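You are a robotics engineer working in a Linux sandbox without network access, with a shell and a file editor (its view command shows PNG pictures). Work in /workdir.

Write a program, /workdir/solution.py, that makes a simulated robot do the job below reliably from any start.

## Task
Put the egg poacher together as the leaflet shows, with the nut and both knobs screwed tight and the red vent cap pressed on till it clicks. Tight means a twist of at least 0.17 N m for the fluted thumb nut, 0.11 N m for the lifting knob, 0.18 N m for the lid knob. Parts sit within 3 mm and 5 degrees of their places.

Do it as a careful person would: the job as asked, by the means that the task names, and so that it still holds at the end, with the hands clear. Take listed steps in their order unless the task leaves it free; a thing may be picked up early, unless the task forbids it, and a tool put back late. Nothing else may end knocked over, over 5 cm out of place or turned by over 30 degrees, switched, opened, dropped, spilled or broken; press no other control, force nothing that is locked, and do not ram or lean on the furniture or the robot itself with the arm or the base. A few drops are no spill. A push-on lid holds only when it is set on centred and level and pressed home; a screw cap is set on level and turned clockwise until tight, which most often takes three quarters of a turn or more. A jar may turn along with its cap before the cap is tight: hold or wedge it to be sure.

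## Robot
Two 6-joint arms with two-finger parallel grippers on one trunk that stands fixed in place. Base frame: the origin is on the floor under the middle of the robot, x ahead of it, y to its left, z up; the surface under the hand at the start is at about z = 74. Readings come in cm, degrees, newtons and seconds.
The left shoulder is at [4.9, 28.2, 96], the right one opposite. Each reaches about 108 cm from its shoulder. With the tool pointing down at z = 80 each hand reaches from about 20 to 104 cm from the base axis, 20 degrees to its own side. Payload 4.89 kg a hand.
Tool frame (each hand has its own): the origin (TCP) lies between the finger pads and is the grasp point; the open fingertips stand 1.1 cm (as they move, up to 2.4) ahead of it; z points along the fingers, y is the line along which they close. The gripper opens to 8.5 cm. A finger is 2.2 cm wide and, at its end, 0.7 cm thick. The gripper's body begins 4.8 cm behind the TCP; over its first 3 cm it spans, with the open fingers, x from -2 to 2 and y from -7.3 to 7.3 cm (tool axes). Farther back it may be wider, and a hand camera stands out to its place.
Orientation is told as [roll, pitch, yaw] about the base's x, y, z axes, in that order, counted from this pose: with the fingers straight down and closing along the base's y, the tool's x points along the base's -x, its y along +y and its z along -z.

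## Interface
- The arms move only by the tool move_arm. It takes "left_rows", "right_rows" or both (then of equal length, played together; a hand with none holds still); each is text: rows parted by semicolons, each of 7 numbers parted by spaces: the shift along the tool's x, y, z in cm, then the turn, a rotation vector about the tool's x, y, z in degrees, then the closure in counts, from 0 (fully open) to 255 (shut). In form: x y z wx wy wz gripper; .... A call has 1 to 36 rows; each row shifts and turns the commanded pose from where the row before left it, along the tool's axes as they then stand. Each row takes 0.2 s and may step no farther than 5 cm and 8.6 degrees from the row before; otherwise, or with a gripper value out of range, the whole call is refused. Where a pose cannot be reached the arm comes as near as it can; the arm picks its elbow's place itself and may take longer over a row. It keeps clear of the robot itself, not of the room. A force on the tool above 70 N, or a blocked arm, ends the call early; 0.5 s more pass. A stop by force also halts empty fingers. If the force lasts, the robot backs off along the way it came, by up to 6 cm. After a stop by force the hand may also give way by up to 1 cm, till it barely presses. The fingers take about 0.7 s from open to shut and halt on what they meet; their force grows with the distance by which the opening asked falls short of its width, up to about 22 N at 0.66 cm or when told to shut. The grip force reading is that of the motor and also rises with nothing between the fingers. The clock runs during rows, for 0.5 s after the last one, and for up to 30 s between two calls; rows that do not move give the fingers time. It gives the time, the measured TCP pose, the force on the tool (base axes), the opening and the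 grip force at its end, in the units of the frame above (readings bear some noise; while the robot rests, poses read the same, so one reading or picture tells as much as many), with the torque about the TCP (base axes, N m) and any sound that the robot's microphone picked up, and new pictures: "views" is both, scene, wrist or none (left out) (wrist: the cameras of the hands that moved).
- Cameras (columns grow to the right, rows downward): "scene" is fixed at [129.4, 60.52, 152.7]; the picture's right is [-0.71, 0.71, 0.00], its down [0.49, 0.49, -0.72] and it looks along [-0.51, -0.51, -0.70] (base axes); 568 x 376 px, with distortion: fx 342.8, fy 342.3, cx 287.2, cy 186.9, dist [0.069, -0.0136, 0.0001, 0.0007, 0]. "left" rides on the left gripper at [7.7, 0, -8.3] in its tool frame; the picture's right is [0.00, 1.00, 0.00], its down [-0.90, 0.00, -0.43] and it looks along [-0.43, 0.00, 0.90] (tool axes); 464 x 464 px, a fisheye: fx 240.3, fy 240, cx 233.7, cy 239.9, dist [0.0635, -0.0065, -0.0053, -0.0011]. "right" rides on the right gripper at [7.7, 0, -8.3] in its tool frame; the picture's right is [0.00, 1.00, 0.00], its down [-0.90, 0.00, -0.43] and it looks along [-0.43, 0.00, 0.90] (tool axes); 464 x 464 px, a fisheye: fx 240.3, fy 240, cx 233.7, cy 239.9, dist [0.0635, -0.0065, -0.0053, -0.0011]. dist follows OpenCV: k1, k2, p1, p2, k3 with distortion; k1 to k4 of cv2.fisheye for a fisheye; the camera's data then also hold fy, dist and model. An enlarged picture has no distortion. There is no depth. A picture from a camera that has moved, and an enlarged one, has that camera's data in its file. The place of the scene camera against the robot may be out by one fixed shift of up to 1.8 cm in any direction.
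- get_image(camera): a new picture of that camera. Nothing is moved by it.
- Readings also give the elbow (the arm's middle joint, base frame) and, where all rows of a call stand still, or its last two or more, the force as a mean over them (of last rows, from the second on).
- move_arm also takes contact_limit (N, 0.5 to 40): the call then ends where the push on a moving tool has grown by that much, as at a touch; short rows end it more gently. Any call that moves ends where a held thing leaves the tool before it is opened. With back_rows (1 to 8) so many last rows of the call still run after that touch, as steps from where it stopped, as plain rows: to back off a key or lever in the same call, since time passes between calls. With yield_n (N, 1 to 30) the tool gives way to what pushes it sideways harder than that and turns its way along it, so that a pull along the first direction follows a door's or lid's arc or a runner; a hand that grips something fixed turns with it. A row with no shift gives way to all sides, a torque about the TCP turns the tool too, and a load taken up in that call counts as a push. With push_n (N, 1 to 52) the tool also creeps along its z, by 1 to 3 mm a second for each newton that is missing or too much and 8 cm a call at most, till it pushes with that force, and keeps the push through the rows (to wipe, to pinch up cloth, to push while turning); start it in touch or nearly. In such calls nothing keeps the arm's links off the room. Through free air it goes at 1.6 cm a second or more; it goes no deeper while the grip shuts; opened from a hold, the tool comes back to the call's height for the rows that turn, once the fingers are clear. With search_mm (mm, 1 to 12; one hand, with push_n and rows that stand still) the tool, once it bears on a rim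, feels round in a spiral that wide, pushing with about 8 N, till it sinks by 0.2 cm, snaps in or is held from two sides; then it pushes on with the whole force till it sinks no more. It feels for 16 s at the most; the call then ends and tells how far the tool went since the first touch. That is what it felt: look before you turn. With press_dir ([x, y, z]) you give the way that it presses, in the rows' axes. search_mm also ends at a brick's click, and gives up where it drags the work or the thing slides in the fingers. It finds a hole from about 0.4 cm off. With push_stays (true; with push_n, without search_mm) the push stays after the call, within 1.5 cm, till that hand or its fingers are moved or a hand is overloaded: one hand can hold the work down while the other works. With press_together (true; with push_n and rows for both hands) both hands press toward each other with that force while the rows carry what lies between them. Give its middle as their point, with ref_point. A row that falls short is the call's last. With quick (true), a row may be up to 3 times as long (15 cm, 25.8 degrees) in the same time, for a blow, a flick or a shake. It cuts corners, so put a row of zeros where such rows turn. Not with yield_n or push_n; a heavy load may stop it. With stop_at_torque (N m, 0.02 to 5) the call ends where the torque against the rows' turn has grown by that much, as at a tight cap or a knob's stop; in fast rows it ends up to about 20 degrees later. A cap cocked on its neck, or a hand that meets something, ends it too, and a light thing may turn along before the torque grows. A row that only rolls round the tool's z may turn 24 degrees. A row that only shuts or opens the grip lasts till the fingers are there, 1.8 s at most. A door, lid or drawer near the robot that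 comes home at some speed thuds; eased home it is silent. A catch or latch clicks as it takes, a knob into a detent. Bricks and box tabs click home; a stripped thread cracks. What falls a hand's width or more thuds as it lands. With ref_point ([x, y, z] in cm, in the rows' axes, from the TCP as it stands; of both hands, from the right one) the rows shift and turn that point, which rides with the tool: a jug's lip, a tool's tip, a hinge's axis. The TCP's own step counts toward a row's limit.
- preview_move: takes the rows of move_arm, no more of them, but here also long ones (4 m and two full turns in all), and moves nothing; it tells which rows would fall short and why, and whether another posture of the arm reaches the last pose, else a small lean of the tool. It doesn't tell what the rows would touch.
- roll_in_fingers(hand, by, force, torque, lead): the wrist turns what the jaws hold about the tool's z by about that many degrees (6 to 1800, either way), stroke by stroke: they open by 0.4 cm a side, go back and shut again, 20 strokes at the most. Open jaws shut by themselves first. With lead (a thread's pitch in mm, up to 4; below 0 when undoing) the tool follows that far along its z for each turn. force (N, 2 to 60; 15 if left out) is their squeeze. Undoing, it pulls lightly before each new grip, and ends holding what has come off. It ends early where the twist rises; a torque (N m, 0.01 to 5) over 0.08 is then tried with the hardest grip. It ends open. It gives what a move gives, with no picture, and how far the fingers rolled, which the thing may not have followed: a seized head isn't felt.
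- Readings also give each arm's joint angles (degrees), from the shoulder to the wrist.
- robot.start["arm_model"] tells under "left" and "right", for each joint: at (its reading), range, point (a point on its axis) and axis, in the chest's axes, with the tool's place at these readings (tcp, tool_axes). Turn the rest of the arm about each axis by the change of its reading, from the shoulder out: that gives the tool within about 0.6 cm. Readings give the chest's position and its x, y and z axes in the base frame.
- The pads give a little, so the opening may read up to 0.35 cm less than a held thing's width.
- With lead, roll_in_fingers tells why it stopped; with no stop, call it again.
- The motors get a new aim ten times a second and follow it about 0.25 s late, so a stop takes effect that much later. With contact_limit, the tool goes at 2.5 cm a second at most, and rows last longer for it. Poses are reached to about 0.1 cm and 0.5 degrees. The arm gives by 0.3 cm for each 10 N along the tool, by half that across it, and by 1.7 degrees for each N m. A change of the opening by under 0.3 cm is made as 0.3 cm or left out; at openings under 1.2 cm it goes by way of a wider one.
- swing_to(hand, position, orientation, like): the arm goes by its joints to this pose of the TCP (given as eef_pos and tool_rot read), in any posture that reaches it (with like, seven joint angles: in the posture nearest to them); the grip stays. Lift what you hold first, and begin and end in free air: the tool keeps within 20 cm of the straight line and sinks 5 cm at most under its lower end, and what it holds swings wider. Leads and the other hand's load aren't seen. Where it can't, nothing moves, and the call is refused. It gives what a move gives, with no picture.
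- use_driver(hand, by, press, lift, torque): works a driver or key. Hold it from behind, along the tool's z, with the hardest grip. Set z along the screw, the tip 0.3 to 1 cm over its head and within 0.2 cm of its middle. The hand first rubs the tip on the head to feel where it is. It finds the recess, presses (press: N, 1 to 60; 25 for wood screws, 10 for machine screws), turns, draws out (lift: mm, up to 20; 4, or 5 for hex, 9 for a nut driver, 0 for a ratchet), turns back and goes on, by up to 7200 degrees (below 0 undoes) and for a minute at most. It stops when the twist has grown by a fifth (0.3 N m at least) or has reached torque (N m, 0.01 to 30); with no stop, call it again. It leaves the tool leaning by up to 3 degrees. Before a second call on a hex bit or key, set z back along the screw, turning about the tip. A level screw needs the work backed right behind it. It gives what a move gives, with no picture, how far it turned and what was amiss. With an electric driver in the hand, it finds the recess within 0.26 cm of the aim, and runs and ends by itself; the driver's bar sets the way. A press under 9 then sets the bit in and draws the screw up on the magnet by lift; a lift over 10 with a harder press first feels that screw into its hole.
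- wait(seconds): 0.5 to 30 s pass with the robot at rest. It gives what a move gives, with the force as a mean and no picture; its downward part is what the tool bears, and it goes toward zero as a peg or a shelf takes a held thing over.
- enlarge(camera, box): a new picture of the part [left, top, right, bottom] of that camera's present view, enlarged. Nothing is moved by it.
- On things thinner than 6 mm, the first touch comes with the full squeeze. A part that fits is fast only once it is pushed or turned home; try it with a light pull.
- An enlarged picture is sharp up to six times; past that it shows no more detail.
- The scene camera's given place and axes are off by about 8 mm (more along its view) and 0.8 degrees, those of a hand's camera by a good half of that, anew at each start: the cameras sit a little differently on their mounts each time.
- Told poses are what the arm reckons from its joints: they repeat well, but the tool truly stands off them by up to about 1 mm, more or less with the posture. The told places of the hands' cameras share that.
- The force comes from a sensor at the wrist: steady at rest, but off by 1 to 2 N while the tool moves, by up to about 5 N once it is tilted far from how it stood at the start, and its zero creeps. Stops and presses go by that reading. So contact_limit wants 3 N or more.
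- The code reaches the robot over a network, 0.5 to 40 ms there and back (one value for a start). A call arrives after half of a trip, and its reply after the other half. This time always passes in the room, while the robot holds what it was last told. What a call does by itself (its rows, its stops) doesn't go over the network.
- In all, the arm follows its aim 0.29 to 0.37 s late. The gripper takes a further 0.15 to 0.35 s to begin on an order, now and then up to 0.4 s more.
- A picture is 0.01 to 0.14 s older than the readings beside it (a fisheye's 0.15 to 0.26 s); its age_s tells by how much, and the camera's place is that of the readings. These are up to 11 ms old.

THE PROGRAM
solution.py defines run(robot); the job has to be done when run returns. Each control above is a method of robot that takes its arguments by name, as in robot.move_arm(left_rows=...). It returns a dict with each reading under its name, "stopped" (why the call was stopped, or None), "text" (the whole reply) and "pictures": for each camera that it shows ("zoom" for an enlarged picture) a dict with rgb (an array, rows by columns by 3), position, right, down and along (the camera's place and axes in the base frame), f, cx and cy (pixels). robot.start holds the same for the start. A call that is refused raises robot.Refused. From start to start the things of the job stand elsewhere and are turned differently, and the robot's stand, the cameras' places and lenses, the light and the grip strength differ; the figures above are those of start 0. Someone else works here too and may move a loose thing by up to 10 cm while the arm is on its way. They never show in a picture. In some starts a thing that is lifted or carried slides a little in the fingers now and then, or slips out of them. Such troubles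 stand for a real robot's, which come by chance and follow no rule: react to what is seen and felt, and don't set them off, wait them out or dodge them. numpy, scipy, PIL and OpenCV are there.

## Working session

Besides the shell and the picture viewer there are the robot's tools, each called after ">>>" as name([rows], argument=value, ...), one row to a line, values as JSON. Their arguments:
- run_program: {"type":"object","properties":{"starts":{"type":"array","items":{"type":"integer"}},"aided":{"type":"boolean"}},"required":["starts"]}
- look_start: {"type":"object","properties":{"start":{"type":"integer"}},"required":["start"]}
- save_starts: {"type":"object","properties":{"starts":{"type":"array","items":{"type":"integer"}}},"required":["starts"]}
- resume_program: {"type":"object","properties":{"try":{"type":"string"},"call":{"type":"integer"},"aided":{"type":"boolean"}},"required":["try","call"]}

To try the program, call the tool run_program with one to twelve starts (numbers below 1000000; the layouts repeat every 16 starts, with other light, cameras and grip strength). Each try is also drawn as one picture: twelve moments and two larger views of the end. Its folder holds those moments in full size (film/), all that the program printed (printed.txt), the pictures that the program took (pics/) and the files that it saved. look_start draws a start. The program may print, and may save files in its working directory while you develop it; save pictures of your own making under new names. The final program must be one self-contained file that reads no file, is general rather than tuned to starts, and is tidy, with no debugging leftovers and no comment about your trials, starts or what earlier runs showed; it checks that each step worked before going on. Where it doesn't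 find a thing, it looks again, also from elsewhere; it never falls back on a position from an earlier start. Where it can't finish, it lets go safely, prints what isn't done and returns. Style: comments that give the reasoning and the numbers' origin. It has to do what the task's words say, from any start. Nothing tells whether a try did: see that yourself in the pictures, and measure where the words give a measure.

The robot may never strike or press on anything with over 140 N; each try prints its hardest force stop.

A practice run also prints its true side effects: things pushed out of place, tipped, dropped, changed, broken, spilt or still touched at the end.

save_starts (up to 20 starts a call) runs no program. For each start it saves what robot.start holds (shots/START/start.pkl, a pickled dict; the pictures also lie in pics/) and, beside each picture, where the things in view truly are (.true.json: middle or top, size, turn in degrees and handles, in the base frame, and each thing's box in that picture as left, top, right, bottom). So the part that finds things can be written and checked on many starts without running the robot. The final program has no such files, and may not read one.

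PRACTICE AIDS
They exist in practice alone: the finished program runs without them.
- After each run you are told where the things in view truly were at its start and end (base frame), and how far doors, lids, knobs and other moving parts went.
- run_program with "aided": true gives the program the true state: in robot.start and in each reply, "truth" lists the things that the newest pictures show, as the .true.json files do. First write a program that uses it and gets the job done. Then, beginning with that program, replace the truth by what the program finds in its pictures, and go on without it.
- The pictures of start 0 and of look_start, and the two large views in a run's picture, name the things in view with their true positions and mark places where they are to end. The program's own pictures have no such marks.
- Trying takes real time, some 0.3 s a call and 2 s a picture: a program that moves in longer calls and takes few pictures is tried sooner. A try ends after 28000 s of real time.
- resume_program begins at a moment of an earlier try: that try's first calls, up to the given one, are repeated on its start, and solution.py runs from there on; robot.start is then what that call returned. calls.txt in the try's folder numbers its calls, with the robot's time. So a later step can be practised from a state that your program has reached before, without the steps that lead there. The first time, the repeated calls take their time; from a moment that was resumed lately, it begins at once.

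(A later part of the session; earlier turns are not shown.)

```bash
cd /workdir; ls -la . src dev runs; wc -l src/*.py
```

```text
.:
total 44
drwxr-xr-x  8 agent agent 4096 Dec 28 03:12 .
drwxr-xr-x 22 root  root  4096 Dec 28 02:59 ..
drwxr-xr-x  2 agent agent 4096 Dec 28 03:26 dev
drwxr-xr-x  2 agent agent 4096 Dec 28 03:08 pics
drwxr-xr-x  8 agent agent 4096 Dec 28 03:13 runs
drwxr-xr-x 18 agent agent 4096 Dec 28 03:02 shots
-rw-r--r--  1 agent agent 5173 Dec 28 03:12 solution.py
drwxr-xr-x  2 agent agent 4096 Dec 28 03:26 src
drwxr-xr-x  3 agent agent 4096 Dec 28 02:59 start0

dev:
total 88
drwxr-xr-x 2 agent agent 4096 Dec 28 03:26 .
drwxr-xr-x 8 agent agent 4096 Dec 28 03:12 ..
-rw-r--r-- 1 agent agent 3287 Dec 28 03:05 base0.py
-rw-r--r-- 1 agent agent  468 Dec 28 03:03 e1.py
-rw-r--r-- 1 agent agent  418 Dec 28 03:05 e2.py
-rw-r--r-- 1 agent agent 1218 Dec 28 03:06 e3.py
-rw-r--r-- 1 agent agent 1078 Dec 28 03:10 e4.py
-rw-r--r-- 1 agent agent 1869 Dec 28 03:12 e5.py
-rw-r--r-- 1 agent agent 1421 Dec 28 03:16 g1.py
-rw-r--r-- 1 agent agent 4073 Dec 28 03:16 g2.py
-rw-r--r-- 1 agent agent 1890 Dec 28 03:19 g3.py
-rw-r--r-- 1 agent agent  712 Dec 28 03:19 g4.py
-rw-r--r-- 1 agent agent  828 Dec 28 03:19 g5.py
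-rw-r--r-- 1 agent agent  672 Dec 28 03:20 g6.py
-rw-r--r-- 1 agent agent  586 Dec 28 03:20 g7.py
-rw-r--r-- 1 agent agent  657 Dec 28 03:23 g8.py
-rw-r--r-- 1 agent agent  788 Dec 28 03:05 leaf.py
-rw-r--r-- 1 agent agent 2198 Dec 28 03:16 lib.py
-rw-r--r-- 1 agent agent  615 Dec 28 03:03 mont.py
-rw-r--r-- 1 agent agent  440 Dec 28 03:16 mounts.pkl
-rw-r--r-- 1 agent agent 4093 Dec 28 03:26 tp.py
-rw-r--r-- 1 agent agent  599 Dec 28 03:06 truth.py

runs:
total 32
drwxr-xr-x 8 agent agent 4096 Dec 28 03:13 .
drwxr-xr-x 8 agent agent 4096 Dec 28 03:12 ..
drwxr-xr-x 4 agent agent 4096 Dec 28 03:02 002_start0
drwxr-xr-x 4 agent agent 4096 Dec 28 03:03 003_start0
drwxr-xr-x 4 agent agent 4096 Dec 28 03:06 004_start0
drwxr-xr-x 4 agent agent 4096 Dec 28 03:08 005_start0
drwxr-xr-x 4 agent agent 4096 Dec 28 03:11 006_start0
drwxr-xr-x 4 agent agent 4096 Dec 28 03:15 007_start0

src:
total 68
drwxr-xr-x 2 agent agent  4096 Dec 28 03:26 .
drwxr-xr-x 8 agent agent  4096 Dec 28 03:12 ..
-rw-r--r-- 1 agent agent   240 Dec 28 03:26 00_head.py
-rw-r--r-- 1 agent agent  1978 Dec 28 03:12 10_geom.py
-rw-r--r-- 1 agent agent  6233 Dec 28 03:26 20_shape.py
-rw-r--r-- 1 agent agent  7775 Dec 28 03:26 25_parts.py
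-rw-r--r-- 1 agent agent 10470 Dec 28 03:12 30_view.py
-rw-r--r-- 1 agent agent  5620 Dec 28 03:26 40_arm.py
-rw-r--r-- 1 agent agent 12726 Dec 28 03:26 50_plan.py
   12 src/00_head.py
   75 src/10_geom.py
  138 src/20_shape.py
  159 src/25_parts.py
  202 src/30_view.py
   98 src/40_arm.py
  235 src/50_plan.py
  919 total
```

```bash
cd /workdir; cat src/00_head.py src/10_geom.py src/20_shape.py src/25_parts.py
```

```text
import copy
import itertools
import math
from collections import namedtuple
from functools import cached_property, lru_cache

import cv2
import numpy as np
from scipy.spatial import ConvexHull
from scipy.spatial.transform import Rotation


# ----------------------------------------------------------------------------
# Poses: 4x4 matrices in the base frame; lengths in cm, angles in degrees
# ----------------------------------------------------------------------------

# The tool's axes at roll = pitch = yaw = 0, as the interface defines them.
TOOL_DOWN = np.diag([-1.0, 1.0, -1.0, 1.0])


def shift(x=0.0, y=0.0, z=0.0):
    T = np.eye(4)
    T[:3, 3] = x, y, z
    return T


def turn(x=0.0, y=0.0, z=0.0):
    """The pose that turns by this rotation vector."""
    T = np.eye(4)
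    T[:3, :3] = cv2.Rodrigues(np.radians([x, y, z]))[0]
    return T


def level(x, y, z, yaw=0.0):
    """An upright pose."""
    c, s = math.cos(math.radians(yaw)), math.sin(math.radians(yaw))
    return np.array([[c, -s, 0, x], [s, c, 0, y], [0, 0, 1, z], [0, 0, 0, 1.0]])


def tool_pose(point, yaw, lean=0.0):
    """Fingers down; with lean they point that far toward the heading yaw."""
    return level(*point, yaw) @ turn(y=-lean) @ TOOL_DOWN


def inv(T):
    out = np.eye(4)
    out[:3, :3] = T[:3, :3].T
    out[:3, 3] = -T[:3, :3].T @ T[:3, 3]
    return out


def apply(T, points):
    return np.asarray(points, float) @ T[:3, :3].T + T[:3, 3]


def nudge(six):
    """The pose of a small shift and rotation vector."""
    return shift(*six[:3]) @ turn(*six[3:])


def six_of(T):
    return np.r_[T[:3, 3], Rotation.from_matrix(T[:3, :3]).as_rotvec(degrees=True)]


def wrap(angle, period=360.0):
    return (angle + period / 2) % period - period / 2


def yaw_of(T):
    """The heading of a part or tool, from its y axis, which a lean leaves alone."""
    return math.degrees(math.atan2(-T[0, 1], T[1, 1]))


def tilt_of(T):
    return math.degrees(math.acos(min(1.0, T[2, 2])))


def gap(A, B):
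    """How far apart two poses are: (cm, degrees)."""
    d = six_of(inv(A) @ B)
    return np.linalg.norm(d[:3]), np.linalg.norm(d[3:])


def flat_gap(A, B):
    return math.hypot(A[0, 3] - B[0, 3], A[1, 3] - B[1, 3])


# ----------------------------------------------------------------------------
# Shapes: unions of convex solids, plus crisp lines such as the rims of holes
# ----------------------------------------------------------------------------

def ring(radius, z, x=0.0, y=0.0, n=48):
    a = np.arange(n) * 2 * np.pi / n
    return np.c_[x + radius * np.cos(a), y + radius * np.sin(a), np.full(n, float(z))]


def lathe(profile, x=0.0, y=0.0, n=48):
    """The corners of a turned solid, from its (radius, height) pairs."""
    return np.vstack([ring(r, z, x, y, n) for r, z in profile])


def rod(radius, z0, z1, x=0.0, y=0.0, n=48):
    return lathe([(radius, z0), (radius, z1)], x, y, n)


def rounded(radius, z0, z1, fillet, below=0.0):
    """The profile of a rod whose upper and lower edges are rounded."""
    a = np.radians([0, 22.5, 45, 67.5, 90])
    top = zip(radius - fillet * (1 - np.cos(a)), z1 - fillet * (1 - np.sin(a)))
    foot = zip(radius - below * (1 - np.cos(a)), z0 + below * (1 - np.sin(a)))
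    return [*(foot if below else [(radius, z0)]), *top]


def prism(outline, z0, z1):
    return np.array([(x, y, z) for z in (z0, z1) for x, y in outline], float)


def block(x0, x1, y0, y1, z0, z1):
    return prism([(x0, y0), (x1, y0), (x1, y1), (x0, y1)], z0, z1)


def stud(radius, z0, z1, x=0.0):
    """A pin or a threaded stud, with its chamfer."""
    return lathe([(radius, z0), (radius, z1 - 0.12), (radius - 0.11, z1)], x, n=24)


def padded(points, profile):
    """A polygon with round corners: the profile turned about each of its points."""
    return np.vstack([lathe(profile, x, y, n=24) for x, y, *_ in points])


class Solid:
    """A convex solid: its faces' planes, and the two faces beside each edge.
    windows are level discs (x, y, z, radius) through which one sees past it."""

    def __init__(self, corners, windows=()):
        self.corners, self.windows = corners, windows
        self.middle = corners.mean(0)
        self.radius = np.linalg.norm(corners - self.middle, axis=1).max()
        hull = ConvexHull(corners)
        faces, (a, k) = hull.equations, np.nonzero(hull.neighbors >= 0)
        b = hull.neighbors[a, k]
        bend = np.einsum("ij,ij->i", faces[a, :3], faces[b, :3])
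        keep = (a < b) & (bend < 0.99999)
        a, b, k = a[keep], b[keep], k[keep]
        self.ends = np.c_[hull.simplices[a, (k + 1) % 3], hull.simplices[a, (k + 2) % 3]]
        self.sides = faces[a], faces[b]
        self.crisp = bend[keep] < 0.5          # bent by over 60 degrees
        self.planes = np.unique(faces.round(5), axis=0)

    def edges(self, eye):
        """The outline as seen from eye, and the crisp edges that face it."""
        a, b = (side[:, :3] @ eye + side[:, 3] > 0 for side in self.sides)
        return self.ends[(a != b) | (self.crisp & a)]

    def hides(self, points, eye, swell=-0.02):
        """Which lines of sight pass through the solid, grown by swell."""
        rays = eye - points
        miss = np.linalg.norm(np.cross(rays, self.middle - points), axis=1) / np.linalg.norm(rays, axis=1)
        hidden = miss < self.radius + 0.3
        for x, y, z, radius in self.windows:
            through = points + rays * ((z - points[:, 2]) / rays[:, 2])[:, None]
            hidden &= np.hypot(through[:, 0] - x, through[:, 1] - y) > radius - swell
        at_point = points[hidden] @ self.planes[:, :3].T + self.planes[:, 3] - swell
        slope = rays[hidden] @ self.planes[:, :3].T
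        cross = -at_point / np.where(abs(slope) < 1e-9, 1e-9, slope)
        enter = np.where(slope <= -1e-9, cross, 0).max(1)
        leave = np.where(slope > -1e-9, cross, 1).min(1)
        hidden[hidden] = np.maximum(enter, 0) < np.minimum(leave, 1)
        return hidden


class Shape:
    """What a camera sees of a part. Edges below floor are left out, since
    shadows and the table's reflection blur them."""

    def __init__(self, solids, lines=(), floor=0.05):
        self.solids = [s if isinstance(s, Solid) else Solid(s) for s in solids]
        self.floor = floor
        pieces = [s.corners for s in self.solids] + list(lines)
        self.corners = np.vstack(pieces)
        self.first = np.cumsum([0] + [len(p) for p in pieces])
        loops = [np.arange(a, b) for a, b in zip(self.first[len(solids):], self.first[len(solids) + 1:])]
        self.lines = [np.c_[i, np.roll(i, -1)] for i in loops]
        low, high = self.corners.min(0), self.corners.max(0)
        self.middle, self.radius = (low + high) / 2, max(high - low) / 2

    def edge_points(self, eye, spacing):
        """Points on the edges visible from eye, and the edges' directions."""
        ends = np.vstack([s.edges(eye) + i for s, i in zip(self.solids, self.first)] + self.lines)
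        a, b = self.corners[ends[:, 0]], self.corners[ends[:, 1]]
        length = np.linalg.norm(b - a, axis=1)
        total = np.cumsum(length)
        at = np.arange(spacing / 2, total[-1], spacing)
        k = np.searchsorted(total, at)
        along = (b - a)[k] / length[k, None]
        points = b[k] - along * (total[k] - at)[:, None]
        seen = points[:, 2] > self.floor
        for solid in self.solids:
            seen[seen] = ~solid.hides(points[seen], eye)
        return points[seen], along[seen]


def tube(r0, r1, z0, z1, x=0.0):
    """A round obstacle: (is round, middle, middle radius, half sizes)."""
    return np.array([1, x, 0, (z0 + z1) / 2, (r0 + r1) / 2 if r0 else 0, (r1 - r0) / 2 if r0 else r1, 99, (z1 - z0) / 2]), 0


def box(x0, x1, half_width, z0, z1, yaw=0.0):
    """A square obstacle, told like a round one; yaw turns it about the part's axis."""
    return np.array([0, (x0 + x1) / 2, 0, (z0 + z1) / 2, 0, (x1 - x0) / 2, half_width, (z1 - z0) / 2]), yaw


def distance_to(body, pose, points):
    """The signed distance of each point from the obstacles that make up a body."""
    best = np.inf
    for (is_round, x, y, z, radius, *half), yaw in body:
        p = apply(inv(pose @ level(0, 0, 0, yaw)), points) - (x, y, z)
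        if is_round:
            p[..., 0] = np.hypot(p[..., 0], p[..., 1]) - radius
        out = abs(p) - half
        best = np.minimum(best, np.linalg.norm(np.maximum(out, 0), axis=-1) + np.minimum(out.max(-1), 0))
    return best


# ----------------------------------------------------------------------------
# The parts. Sizes are measured from enlarged pictures. Each part's origin lies
# on its axis at its foot; the handle's is the hole at its inner end.
# ----------------------------------------------------------------------------

FULL_OPENING = 8.52


def tip_ahead(opening):
    """How far the fingertips stand ahead of the TCP: they swing on a 5.75 cm
    link, from the stated 1.1 cm when open to 2.4 cm when shut."""
    return math.sqrt(5.75 ** 2 - (opening / 2 - 0.56) ** 2) - 3.3


# hold is the tool's pose in the part's frame; fits says that the part can be
# put in its place with this grip, and not only be moved about the table.
Grip = namedtuple("Grip", "hold width opening lean fits")
LEANS = (0, 12, -12, 22, -22, 30, -30, 37, -37, 44, -44, 50)


def grip_at(tip, heading, lean, width, fits, play=1.6, roll=0.0):
    """The grip whose fingertips' middle lies at tip."""
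    hold = level(*tip, heading) @ turn(y=-lean) @ turn(x=roll) @ TOOL_DOWN @ shift(z=-tip_ahead(width))
    return Grip(hold, width, min(width + play, FULL_OPENING), max(abs(lean), 2 * abs(roll)), fits)


def pinch(floor, width, headings, fit_lean, x=0.0, roll=0.0):
    """Grips on an upright piece at x, with the fingertips no lower than floor.
    Leaning fingers reach farther; their lowest corner then stays near the
    piece's axis, so that the pads still cover it."""
    grips = []
    for heading, lean in itertools.product(headings, LEANS):
        a, way = math.radians(lean), math.radians(heading)
        ahead = np.sign(lean) * (1.1 * math.cos(a) - 1.1 + 0.6 * min(1, abs(lean) / 25))
        rise = 1.1 * abs(math.sin(a)) + (width / 2 + 1.5) * abs(math.sin(math.radians(roll)))
        tip = x + ahead * math.cos(way), ahead * math.sin(way), floor + rise
        grips.append(grip_at(tip, heading, lean, width, abs(lean) <= fit_lean, roll=roll))
    return grips


def tab_grips():
    """A cup goes into the pan held by the two narrow edges of its tab: between
    tab and pan wall there is no room for a finger. The pads end 0.25 cm outside
    the tab, and can lean only away from the wall."""
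    grips = []
    for lean in (0, 12, 22):
        a = math.radians(lean)
        tip = 3.55 + 0.3 * math.tan(a) - 1.1 * math.cos(a), 0, 3.2 + 1.3 * math.tan(a) - 1.1 * math.sin(a)
        grips += [grip_at(tip, heading, way * lean, 1.8, True, play=1.0) for heading, way in ((0, 1), (180, -1))]
    return grips


class Kind:
    """shape is what a camera sees, body what the arms must keep clear of.
    The part looks alike after a turn by period (0: after any turn)."""

    def __init__(self, name, shape, body, period, grips=()):
        self.name, self.shape, self.body, self.period, self.grips = name, shape, body, period, grips

    @cached_property
    def balls(self):
        """Points that fill the part, each with its depth under the surface."""
        step = max(0.7, self.shape.radius / 6)
        low, high = self.shape.corners.min(0), self.shape.corners.max(0)
        axes = [np.linspace(a, b, math.ceil((b - a) / step) + 1) for a, b in zip(low, high)]
        points = np.stack(np.meshgrid(*axes), -1).reshape(-1, 3)
        depth = -distance_to(self.body, np.eye(4), points)
        return np.c_[points, np.maximum(depth, 0)][depth > -0.4 * step]


ALL_ROUND = range(0, 360, 15)
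ARMS = (90, 210, 330)                   # the trivet's arms, from the handle (leaflet, step 4)
HOLES = (45, 135, 225, 315)             # the plate's holes (steps 5 and 7)
VENT = -90                              # the lid's vent (the view from above)
HOLE_RING = 5.2
HOLE_DISCS = [(*level(0, 0, 0, a)[:2, 0] * HOLE_RING, 0.3, 3.05) for a in HOLES]
HANDLE_OUTLINE = [(-1.08, -1.1), (13, -1.39), (16.68, -0.97), (16.68, 0.97), (13, 1.39), (-1.08, 1.1)]

PAN = Kind(
    "pan",
    Shape([Solid(rod(9.4, 0, 7, n=96), [(0, 0, 7, 9.18)]), block(9.4, 15.2, -1.37, 1.37, 4.15, 4.6),
           stud(0.3, 4.6, 6.1, 11.1), stud(0.29, 4.6, 7.0, 13.6)], [ring(9.18, 7, n=96)], floor=4.2),
    [tube(9.2, 9.6, 0, 7), tube(0, 9.4, 0, 0.3), box(9.4, 15.2, 1.4, 2, 4.6), tube(0, 0.3, 4, 6.1, 11.1),
     tube(0, 0.3, 4, 7, 13.6)], 360)
HANDLE = Kind(
    "handle",
    Shape([prism(HANDLE_OUTLINE, 0, 1.55)], [ring(r, 1.55, x, n=24) for r, x in ((0.32, 0), (0.32, 2.5), (0.38, 15.15))]),
    [box(-1.1, 16.7, 1.4, 0, 1.6)], 360,
    pinch(0.25, 2.5, (0, 180), 30, x=6.0)
    + [g for x, width in ((1.0, 2.3), (6.0, 2.5), (11.5, 2.75)) for roll in (0, 8, -8, 15, -15)
       for g in pinch(0.25 - abs(roll) / 100, width, (0, 180), -1, x, roll) if roll or x != 6])
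NUT = Kind(
    "nut",
    Shape([padded(ring(0.85, 0, n=8), rounded(0.42, 1.35, 2.52, 0.2)), rod(0.8, 0, 1.35)]),
    [tube(0, 1.27, 0, 2.5)], 45, pinch(0.8, 2.4, np.arange(22.5, 360, 45), 0))
TRIVET = Kind(
    "trivet",
    Shape([apply(turn(z=a), block(0, 9, -0.56, 0.56, 0, 0.38)) for a in ARMS]
          + [lathe([(1.42, 0), (1.42, 0.45), (0.9, 0.72)]), rod(0.9, 0.72, 3.2), stud(0.395, 3.2, 5.8)]),
    [box(0, 9, 0.6, 0, 0.4, a) for a in ARMS] + [tube(0, 0.9, 0, 3.2), tube(0, 0.4, 0, 5.8)], 120,
    pinch(1.1, 1.8, ALL_ROUND, 22))
PLATE = Kind(
    "plate",
    Shape([Solid(rod(8.85, 0, 0.3, n=96), HOLE_DISCS), rod(1.1, 0.3, 1.82)],
          [ring(0.41, 1.82, n=24)] + [ring(r, z, x, y) for x, y, z, r in HOLE_DISCS]),
    [tube(0, 8.85, 0, 0.3), tube(0, 1.1, 0, 1.8)], 90, pinch(0.5, 2.2, ALL_ROUND, 22))
LIFTING_KNOB = Kind(
    "lifting knob",
    Shape([padded(ring(0.8, 0, n=6), rounded(0.545, 1.4, 2.52, 0.3)), rod(0.9, 0, 1.4)]),
    [tube(0, 1.35, 0, 2.5)], 60, pinch(0.8, 2.5, range(0, 360, 60), 0))
CUP = Kind(
    "cup",
    Shape([rod(3.4, 2.6, 2.9), padded([(x, y) for x in (3.05, 3.15) for y in (-0.74, 0.74)], rounded(0.15, 2.9, 4.8, 0.14))],
          [ring(2.7, 2.9)]),
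    [tube(0, 2.4, 0, 1.3), tube(0, 3.0, 1.3, 2.6), tube(0, 3.4, 2.6, 2.9), box(2.9, 3.3, 0.9, 2.9, 4.8)], 360,
    tab_grips() + pinch(1.5, 6.8, [a for a in ALL_ROUND if abs(wrap(a, 180)) <= 45], -1)
    + pinch(3.2, 0.4, (90, 270), -1, x=3.1))
LID = Kind(
    "lid",
    Shape([Solid(rod(9.8, 0.72, 1.06, n=96), [(0, 0, 1.06, 8.7)]), rod(1.29, 3.2, 4.82), stud(0.39, 4.82, 6.9),
           rod(0.9, 2.1, 3.02, 6.0), stud(0.4, 3.02, 4.1, 6.0)], [ring(8.7, 1.06, n=96)]),
    [tube(0, 9.8, 0, 1.1), tube(0, 7, 0, 2.3), tube(0, 4, 0, 3.1), tube(0, 1.3, 0, 4.8), tube(0, 0.4, 0, 6.9),
     tube(0, 0.9, 0, 3, 6.0), tube(0, 0.4, 0, 4.1, 6.0)], 360, pinch(3.45, 2.6, ALL_ROUND, 30))
GUARD = Kind(
    "finger guard",
    Shape([rod(2.79, 0, 0.4), rod(1.1, 0.4, 1.2)], [ring(0.44, 1.2, n=24)]),
    [tube(0, 2.8, 0, 0.4), tube(0, 1.1, 0, 1.2)], 0, pinch(0.55, 2.2, ALL_ROUND, 22))
LID_KNOB = Kind(
    "lid knob",
    Shape([lathe(rounded(1.99, 1.55, 2.98, 0.33, 0.38)), rod(1.04, 0, 1.55)]),
    [tube(0, 2, 1.5, 3), tube(0, 1.05, 0, 1.5)], 0, pinch(1.0, 4.0, ALL_ROUND, 0))
CAP = Kind(
    "vent cap",
    Shape([lathe(rounded(0.895, 0, 1.68, 0.2))]),
    [tube(0, 0.9, 0, 1.7)], 0, pinch(0.4, 1.8, ALL_ROUND, 12))
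# The leaflet's origin is the middle of its lower edge; it faces along x and leans back by 30 degrees.
BOARD = shift(z=0.5) @ turn(y=-30)
LEAFLET = Kind(
    "leaflet",
    Shape([apply(BOARD, block(-0.1, 0, -21, 21, 0, 29.7))]),
    [box(-19.3, 0.2, 21, 0, 0.6)], 360)


class Part:
    def __init__(self, kind, pose):
        self.kind, self.pose = kind, pose
        self.fitted = False

    def distance(self, points):
        near = distance_to(self.kind.body, self.pose, points)
        if self.kind is LEAFLET:
            near = np.minimum(near, distance_to([box(-0.6, 0.1, 21, 0, 30)], self.pose @ BOARD, points))
        return near

    @property
    def middle(self):
        return apply(self.pose, self.kind.shape.middle)
```

```bash
cd /workdir; cat src/30_view.py src/40_arm.py
```

```text
# ----------------------------------------------------------------------------
# Pictures, and fitting a shape's edges to them
# ----------------------------------------------------------------------------

def sample(image, uv):
    """The image's values at these pixels; uv is rows x columns x 2."""
    return cv2.remap(image, uv.astype(np.float32), None, cv2.INTER_LINEAR, borderMode=cv2.BORDER_REPLICATE)


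class View:
    """A picture with its camera. mount corrects the told place of the camera;
    blinds are (solid, pose) pairs that stand in front of it."""

    def __init__(self, picture, mount=np.eye(4), blinds=()):
        self.lens = {k: v for k, v in picture.items() if k != "rgb"}
        self.rgb = picture["rgb"]
        self.told = shift(*picture["position"])
        u, _, vt = np.linalg.svd(np.c_[picture["right"], picture["down"], picture["along"]])
        self.told[:3, :3] = u @ vt
        self.pose = self.told @ mount
        self.blinds = list(blinds)

    def pixels(self, points, pose=None):
        x, y, z = np.moveaxis(apply(inv(self.pose if pose is None else pose), points), -1, 0)
        lens = self.lens
        k = lens.get("dist")
        if lens.get("model") == "fisheye":
            r = np.hypot(x, y) + 1e-9
            angle = np.minimum(np.arctan2(r, z), 1.4)
            scale = angle * np.polyval([*k[::-1], 1], angle ** 2) / r
            a, b = x * scale, y * scale
        else:
            a, b = x / np.maximum(z, 1e-3), y / np.maximum(z, 1e-3)
            if k is not None:
                r2 = np.minimum(a * a + b * b, 2.0)
                scale = np.polyval([k[4], k[1], k[0], 1], r2)
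                a, b = (a * scale + 2 * k[2] * a * b + k[3] * (r2 + 2 * a * a),
                        b * scale + 2 * k[3] * a * b + k[2] * (r2 + 2 * b * b))
        return np.stack([lens["cx"] + lens["f"] * a, lens["cy"] + lens.get("fy", lens["f"]) * b], -1)

    def inside(self, uv, border=4):
        h, w = self.rgb.shape[:2]
        ok = (uv.min(-1) > border) & (uv[..., 0] < w - 1 - border) & (uv[..., 1] < h - 1 - border)
        if self.lens.get("model") == "fisheye":      # its corners are black
            ok &= np.hypot(uv[..., 0] - self.lens["cx"], uv[..., 1] - self.lens["cy"]) < 0.55 * w
        return ok

    def unhidden(self, points):
        seen = np.ones(len(points), bool)
        for solid, pose in self.blinds:
            back = inv(pose)
            seen[seen] = ~solid.hides(apply(back, points[seen]), apply(back, self.pose[:3, 3]), 0.12)
        return seen

    def pixel_size(self, point):
        return np.linalg.norm(point - self.pose[:3, 3]) / self.lens["f"]

    @cached_property
    def tones(self):
        """Brightness, redness and yellowness as logarithms, so that neither
        exposure nor colour cast changes an edge's strength. The two colours
        count more, because wood grain and shadows are mostly brightness."""
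        r, g, b = cv2.split(np.log(cv2.GaussianBlur(self.rgb.astype(np.float32), (0, 0), 0.7) + 25))
        return cv2.merge([(r + g + b) / 3, 1.5 * (r - g), 1.0 * (g - b)])

    def slopes(self, blur):
        tones = cv2.GaussianBlur(self.tones, (0, 0), blur)
        return [cv2.Sobel(tones, -1, dx, 1 - dx, scale=blur / 8) for dx in (1, 0)]

    def outline(self, shape, pose, count):
        """About count visible edge points of a part: in its own frame, as
        pixels, and the normals there."""
        eye = apply(inv(pose), self.pose[:3, 3])
        spacing = max(2 * self.pixel_size(pose[:3, 3]), 14 * shape.radius / count)
        points, along = shape.edge_points(eye, spacing)
        placed = apply(pose, points)
        uv = self.pixels(placed)
        way = self.pixels(apply(pose, points + 0.01 * along)) - uv
        size = np.linalg.norm(way, axis=1)
        seen = self.inside(uv) & self.unhidden(placed)
        seen &= size > 0.003 / self.pixel_size(pose[:3, 3])      # not seen end-on
        return points[seen], uv[seen], way[seen, ::-1] * [1, -1] / size[seen, None]

    def edges_near(self, uv, normals, reach):
        """Per point: how far along its normal the best edge lies, and its strength."""
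        steps = np.arange(-reach - 1.5, reach + 1.6, 0.5)
        line = uv[:, None] + steps[None, :, None] * normals[:, None]
        beside = normals[:, None, ::-1] * [1, -1]
        tones = sum(sample(self.tones, line + k * beside) for k in (-2, -1, 0, 1, 2)) / 5
        step = np.linalg.norm(tones[:, 4:] - tones[:, :-4], axis=2)
        mid, before, after = step[:, 1:-1], step[:, :-2], step[:, 2:]
        at = steps[3:-3]
        merit = np.sqrt(mid) * np.exp(-0.5 * (at / (0.7 * reach)) ** 2) * ((mid >= before) & (mid > after))
        i, k = np.arange(len(uv)), merit.argmax(1)
        a, b, c = before[i, k], mid[i, k], after[i, k]
        offset = at[k] + 0.25 * np.clip((a - c) / np.minimum(a - 2 * b + c, -1e-6), -1, 1)
        return offset, b * (merit[i, k] > 0)


# An edge counts fully from this step in tone over two pixels; grain stays under half of it.
EDGE = 0.12
# How far each of a pose's six numbers may stray (one sigma) when a part is fitted.
ON_TABLE = np.array([2, 2, 0.02, 0.02, 0.02, 10])
ANY_HEIGHT = np.array([2, 2, 1, 0.02, 0.02, 10])
ANY_POSE = np.array([1, 1, 1, 5, 5, 10])


def search(shape, view, poses, span, count=160):
    """Slides each pose by up to span cm over the level plane; gives the best
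    pose and the share of its outline that meets edges."""
    size = view.pixel_size(poses[0][:3, 3])
    step = max(span / 22, size)
    slope_u, slope_v = view.slopes(max(1.0, 0.7 * step / size))
    axis = np.arange(-math.ceil(span / step), math.ceil(span / step) + 1) * step
    moves = np.array([(x, y) for x in axis for y in axis if math.hypot(x, y) <= span + 1e-6])
    best = (0.0, poses[0])
    for pose in poses:
        points, uv, normals = view.outline(shape, pose, count)
        if len(points) < 12:
            continue
        moved = view.pixels(apply(pose, points)[None] + np.c_[moves, np.zeros(len(moves))][:, None])
        su, sv = sample(slope_u, moved), sample(slope_v, moved)
        nu, nv = normals[None, :, :1], normals[None, :, 1:]
        across = np.linalg.norm(su * nu + sv * nv, axis=2) - 0.5 * np.linalg.norm(su * nv - sv * nu, axis=2)
        scores = (np.tanh(np.maximum(across, 0) * 2 / EDGE) * view.inside(moved)).mean(1)
        k = scores.argmax()
        if scores[k] > best[0]:
            best = (scores[k], shift(*moves[k]) @ pose)
    return best[1], best[0]


def edge_terms(shape, view, pose, reach, count=400):
    """One picture's share in a fit: how far each edge lies from the outline
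    (pixels), its weight, and how that changes with the part's and with the
    camera's pose."""
    points, uv, normals = view.outline(shape, pose, count)
    if len(points) < 8:
        return np.zeros(0), np.zeros(0), np.zeros((0, 6)), np.zeros((0, 6))
    offset, strength = view.edges_near(uv, normals, reach)
    placed, probes = apply(pose, points), [nudge(d) for d in np.eye(6) * 0.01]
    by_part = [((view.pixels(apply(pose @ d, points)) - uv) * normals).sum(1) / 0.01 for d in probes]
    by_camera = [((view.pixels(placed, view.pose @ d) - uv) * normals).sum(1) / 0.01 for d in probes]
    return offset, np.clip(2 * strength / EDGE - 0.6, 0, 1), np.array(by_part).T, np.array(by_camera).T


def robust_step(offset, weight, slopes, reach, sigma, strayed):
    """A Gauss-Newton step that ignores stray edges and keeps near the prior."""
    step = np.zeros(len(sigma))
    for _ in range(4):
        # Neighbouring points share their errors, so each counts as 1.5 px uncertain.
        w = weight / (1 + ((offset - slopes @ step) / (0.25 * reach)) ** 2) ** 2 / 1.5 ** 2
        normal = slopes.T @ (slopes * w[:, None]) + np.diag(1 / sigma ** 2)
        step = np.linalg.solve(normal, slopes.T @ (w * offset) - strayed / sigma ** 2)
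    return step


def fit(shape, views, pose, sigma=ON_TABLE, reaches=(7, 5, 3.5, 2.5, 2.5)):
    """Refines a pose; also gives the share of the outline that lies on edges."""
    first = pose
    for reach in reaches:
        offset, weight, slopes, _ = map(np.concatenate, zip(*(edge_terms(shape, v, pose, reach) for v in views)))
        if len(offset) < 20:
            return first, 0.0
        step = robust_step(offset, weight, slopes, reach, sigma, six_of(inv(first) @ pose))
        pose = pose @ nudge(step)
    return pose, float(np.mean(weight * (abs(offset - slopes @ step) < 1.3)))


def fit_mount(shape, views, pose):
    """Finds the camera's error on its mount from several views of one part
    that stood still. Gives the mount, the part's pose and the share on edges."""
    # Twice the stated errors of a hand camera, for each axis.
    sigma = np.r_[ANY_HEIGHT, 0.5, 0.5, 0.5, 0.6, 0.6, 0.6]
    # Each view is first fitted alone, since the error moves it by many pixels.
    own = [fit(shape, [v], search(shape, v, [pose], 2.0)[0], ANY_POSE * 0.5) for v in views]
    seen = [inv(v.pose) @ p for v, (p, _) in zip(views, own)]
    first, mount = pose, np.eye(4)
    for _ in range(4):
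        rows = []
        for view, local in zip(views, seen):
            trial = copy.copy(view)
            trial.pose = view.told @ mount
            points, uv, normals = view.outline(shape, view.pose @ local, 200)
            now = trial.pixels(apply(pose, points))
            moved = [trial.pixels(apply(pose @ nudge(d), points)) for d in np.eye(6) * 0.01]
            moved += [trial.pixels(apply(pose, points), trial.pose @ nudge(d)) for d in np.eye(6) * 0.01]
            rows.append((((uv - now) * normals).sum(1), np.array([((m - now) * normals).sum(1) / 0.01 for m in moved]).T))
        offset, slopes = map(np.concatenate, zip(*rows))
        step = robust_step(offset, np.ones(len(offset)), slopes, 200, sigma, np.r_[six_of(inv(first) @ pose), six_of(mount)])
        pose, mount = pose @ nudge(step[:6]), mount @ nudge(step[6:])
    shares = []
    for reach in (7, 5, 4, 3):
        for view in views:
            view.pose = view.told @ mount
        offset, weight, a, b = map(np.concatenate, zip(*(edge_terms(shape, v, pose, reach) for v in views)))
        step = robust_step(offset, weight, np.c_[a, b], reach, sigma, np.r_[six_of(inv(first) @ pose), six_of(mount)])
        pose, mount = pose @ nudge(step[:6]), mount @ nudge(step[6:])
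    for view in views:
        view.pose = view.told @ mount
    return mount, pose, float(np.mean(weight * (abs(offset) < 1.5)))


# ----------------------------------------------------------------------------
# An arm's reach and bulk
# ----------------------------------------------------------------------------

CAMERA_PLACE = np.array([7.7, 0, -8.3])          # in the tool's frame, as stated
UP = np.array([0.0, 0.0, 1.0])
PAD_BALLS = 24


@lru_cache(maxsize=64)
def hand_balls(opening):
    """Balls (x, y, z, radius) that fill the gripper; the pads come first."""
    tip, y = tip_ahead(opening), opening / 2
    pads = [(x, s * (y + 0.35), tip - z, 0.36) for s in (1, -1) for x in (-0.78, -0.26, 0.26, 0.78) for z in (0.34, 0.9, 1.5)]
    finger = [(x, y + 0.75, tip - z, 0.65) for x in (-0.45, 0.45) for z in (1.6, 2.4, 3.2)]
    finger += [(x, y + 1.5, tip - 4.8, 1.4) for x in (-0.6, 0.6)] + [(0, y / 2 + 3.4, -4.9, 1.9), (0, 4.6, -7.2, 2.2)]
    body = [(0, 0, -8.7, 3.9), (0, 0, -12, 4.3), (8.2, 0, -9.5, 2.3), (5.5, 0, -11, 1.5)]
    return np.array(pads + [(x, s * y, z, r) for s in (1, -1) for x, y, z, r in finger] + body)


@lru_cache(maxsize=64)
def hand_solids(opening):
    """What the gripper hides of its own camera's view."""
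    tip, y = tip_ahead(opening), opening / 2
    pad = block(-1.1, 1.1, y, y + 0.7, tip - 3.75, tip)
    back = np.vstack([block(-0.9, 0.9, y + 0.6, y + 1.4, tip - 1.0, tip - 0.8), block(-1.3, 1.3, y, y + 1.7, tip - 4.8, tip - 3.8)])
    link = np.vstack([block(-1.9, 1.9, y + 0.1, y + 3.1, tip - 4.0, tip - 3.9), block(-2, 2, 0.6, 6.8, -8, -7)])
    return [Solid(s * [1, side, 1]) for s in (pad, back, link) for side in (1, -1)] + [Solid(block(-3.4, 3.4, -4, 4, -12, -4.8))]


class Arm:
    """The elbow-up posture of an arm, solved in closed form. A posture is six
    angles (radians): heading, upper arm from upright, elbow, wrist pitch from
    level, wrist swing, and the tool's roll from the arm's heading."""

    def __init__(self, model, chest):
        points, axes = np.array(model["point"]), np.array(model["axis"])
        self.shoulder = apply(chest, points[0])
        side = (points - points[0]) @ axes[1]
        flat = points - np.outer(side, axes[1])
        self.inward = np.sign(side[1])
        self.offset = side[5]
        self.upper, self.fore = np.linalg.norm(flat[3] - flat[1]), np.linalg.norm(flat[4] - flat[3])
        self.wrist = abs((points[6] - points[5]) @ axes[5])
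        self.length = abs((np.array(model["tcp"]) - points[5]) @ axes[6])

    def solve(self, poses):
        """Postures for these poses, and which of them are within reach."""
        tool_x, tool_z = poses[..., :3, 0], poses[..., :3, 2]
        w = poses[..., :3, 3] - self.length * tool_z - self.shoulder
        out = np.maximum(np.hypot(w[..., 0], w[..., 1]), 20)
        heading = np.arctan2(w[..., 1], w[..., 0]) - np.arcsin(self.offset / out)
        ahead, left = self.plane(heading)
        pitch = np.arctan2(-(tool_z * ahead).sum(-1), -tool_z[..., 2])
        swing = np.arcsin(np.clip((tool_z * left).sum(-1), -1, 1))
        link = np.cos(pitch)[..., None] * ahead - np.sin(pitch)[..., None] * UP
        roll = np.arctan2(-(tool_x * np.cross(link, tool_z)).sum(-1), -(tool_x * link).sum(-1))
        r, z = ((w - self.wrist * link) * ahead).sum(-1), (w - self.wrist * link)[..., 2]
        elbow = np.arccos(np.clip((r * r + z * z - self.upper ** 2 - self.fore ** 2) / (2 * self.upper * self.fore), -1, 1))
        lift = np.arctan2(r, z) - np.arctan2(self.fore * np.sin(elbow), self.upper + self.fore * np.cos(elbow))
        # Well inside the joints' ranges: elbow 2 to 164, roll up to 175 degrees.
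        ok = (elbow > math.radians(11)) & (elbow < math.radians(155)) & (abs(roll) < math.radians(166))
        return np.stack([heading, lift, elbow, pitch, swing, roll], -1), ok

    @staticmethod
    def plane(heading):
        c, s = np.cos(heading), np.sin(heading)
        return np.stack([c, s, 0 * c], -1), np.stack([-s, c, 0 * c], -1)

    def links(self, q):
        heading, lift, elbow, pitch, swing, roll = (q[..., k, None] for k in range(6))
        ahead, left = self.plane(heading[..., 0])
        bend = self.shoulder + self.upper * (np.sin(lift) * ahead + np.cos(lift) * UP)
        wrist = bend + self.fore * (np.sin(lift + elbow) * ahead + np.cos(lift + elbow) * UP)
        link = np.cos(pitch) * ahead - np.sin(pitch) * UP
        tool_z = np.sin(swing) * left - np.cos(swing) * np.cross(link, left)
        tool_x = -np.cos(roll) * link - np.sin(roll) * np.cross(link, tool_z)
        return left, bend, wrist, wrist + self.offset * left + self.wrist * link, tool_x, tool_z

    def poses(self, q):
        *_, head, tool_x, tool_z = self.links(q)
        T = np.zeros(q.shape[:-1] + (4, 4))
        T[..., :3, :] = np.stack([tool_x, np.cross(tool_z, tool_x), tool_z, head + self.length * tool_z], -1)
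        T[..., 3, 3] = 1
        return T

    def balls(self, q):
        """Balls that fill the arm's links: the sizes of the joints' housings
        as the scene camera shows them, with 0.5 cm to spare."""
        left, bend, wrist, head, _, tool_z = self.links(q)
        side = self.inward * left
        runs = [(self.shoulder + 10 * side, bend + 10 * side, 6.5, 8), (self.shoulder + 15.5 * side, bend + 15.5 * side, 6.5, 12),
                (bend, bend + 5 * side, 6.3, 2), (bend + side, wrist + side, 5.0, 10), (wrist - 1.5 * side, wrist + 13.4 * side, 4.5, 5),
                (wrist + 13.4 * side, head, 4.6, 4), (head - 2 * tool_z, head + 9 * tool_z, 4.6, 4)]
        points = [a + (b - a) * t for a, b, _, n in runs for t in np.linspace(0, 1, n)]
        return np.stack(points, -2), np.repeat([r[2] for r in runs], [r[3] for r in runs])
```

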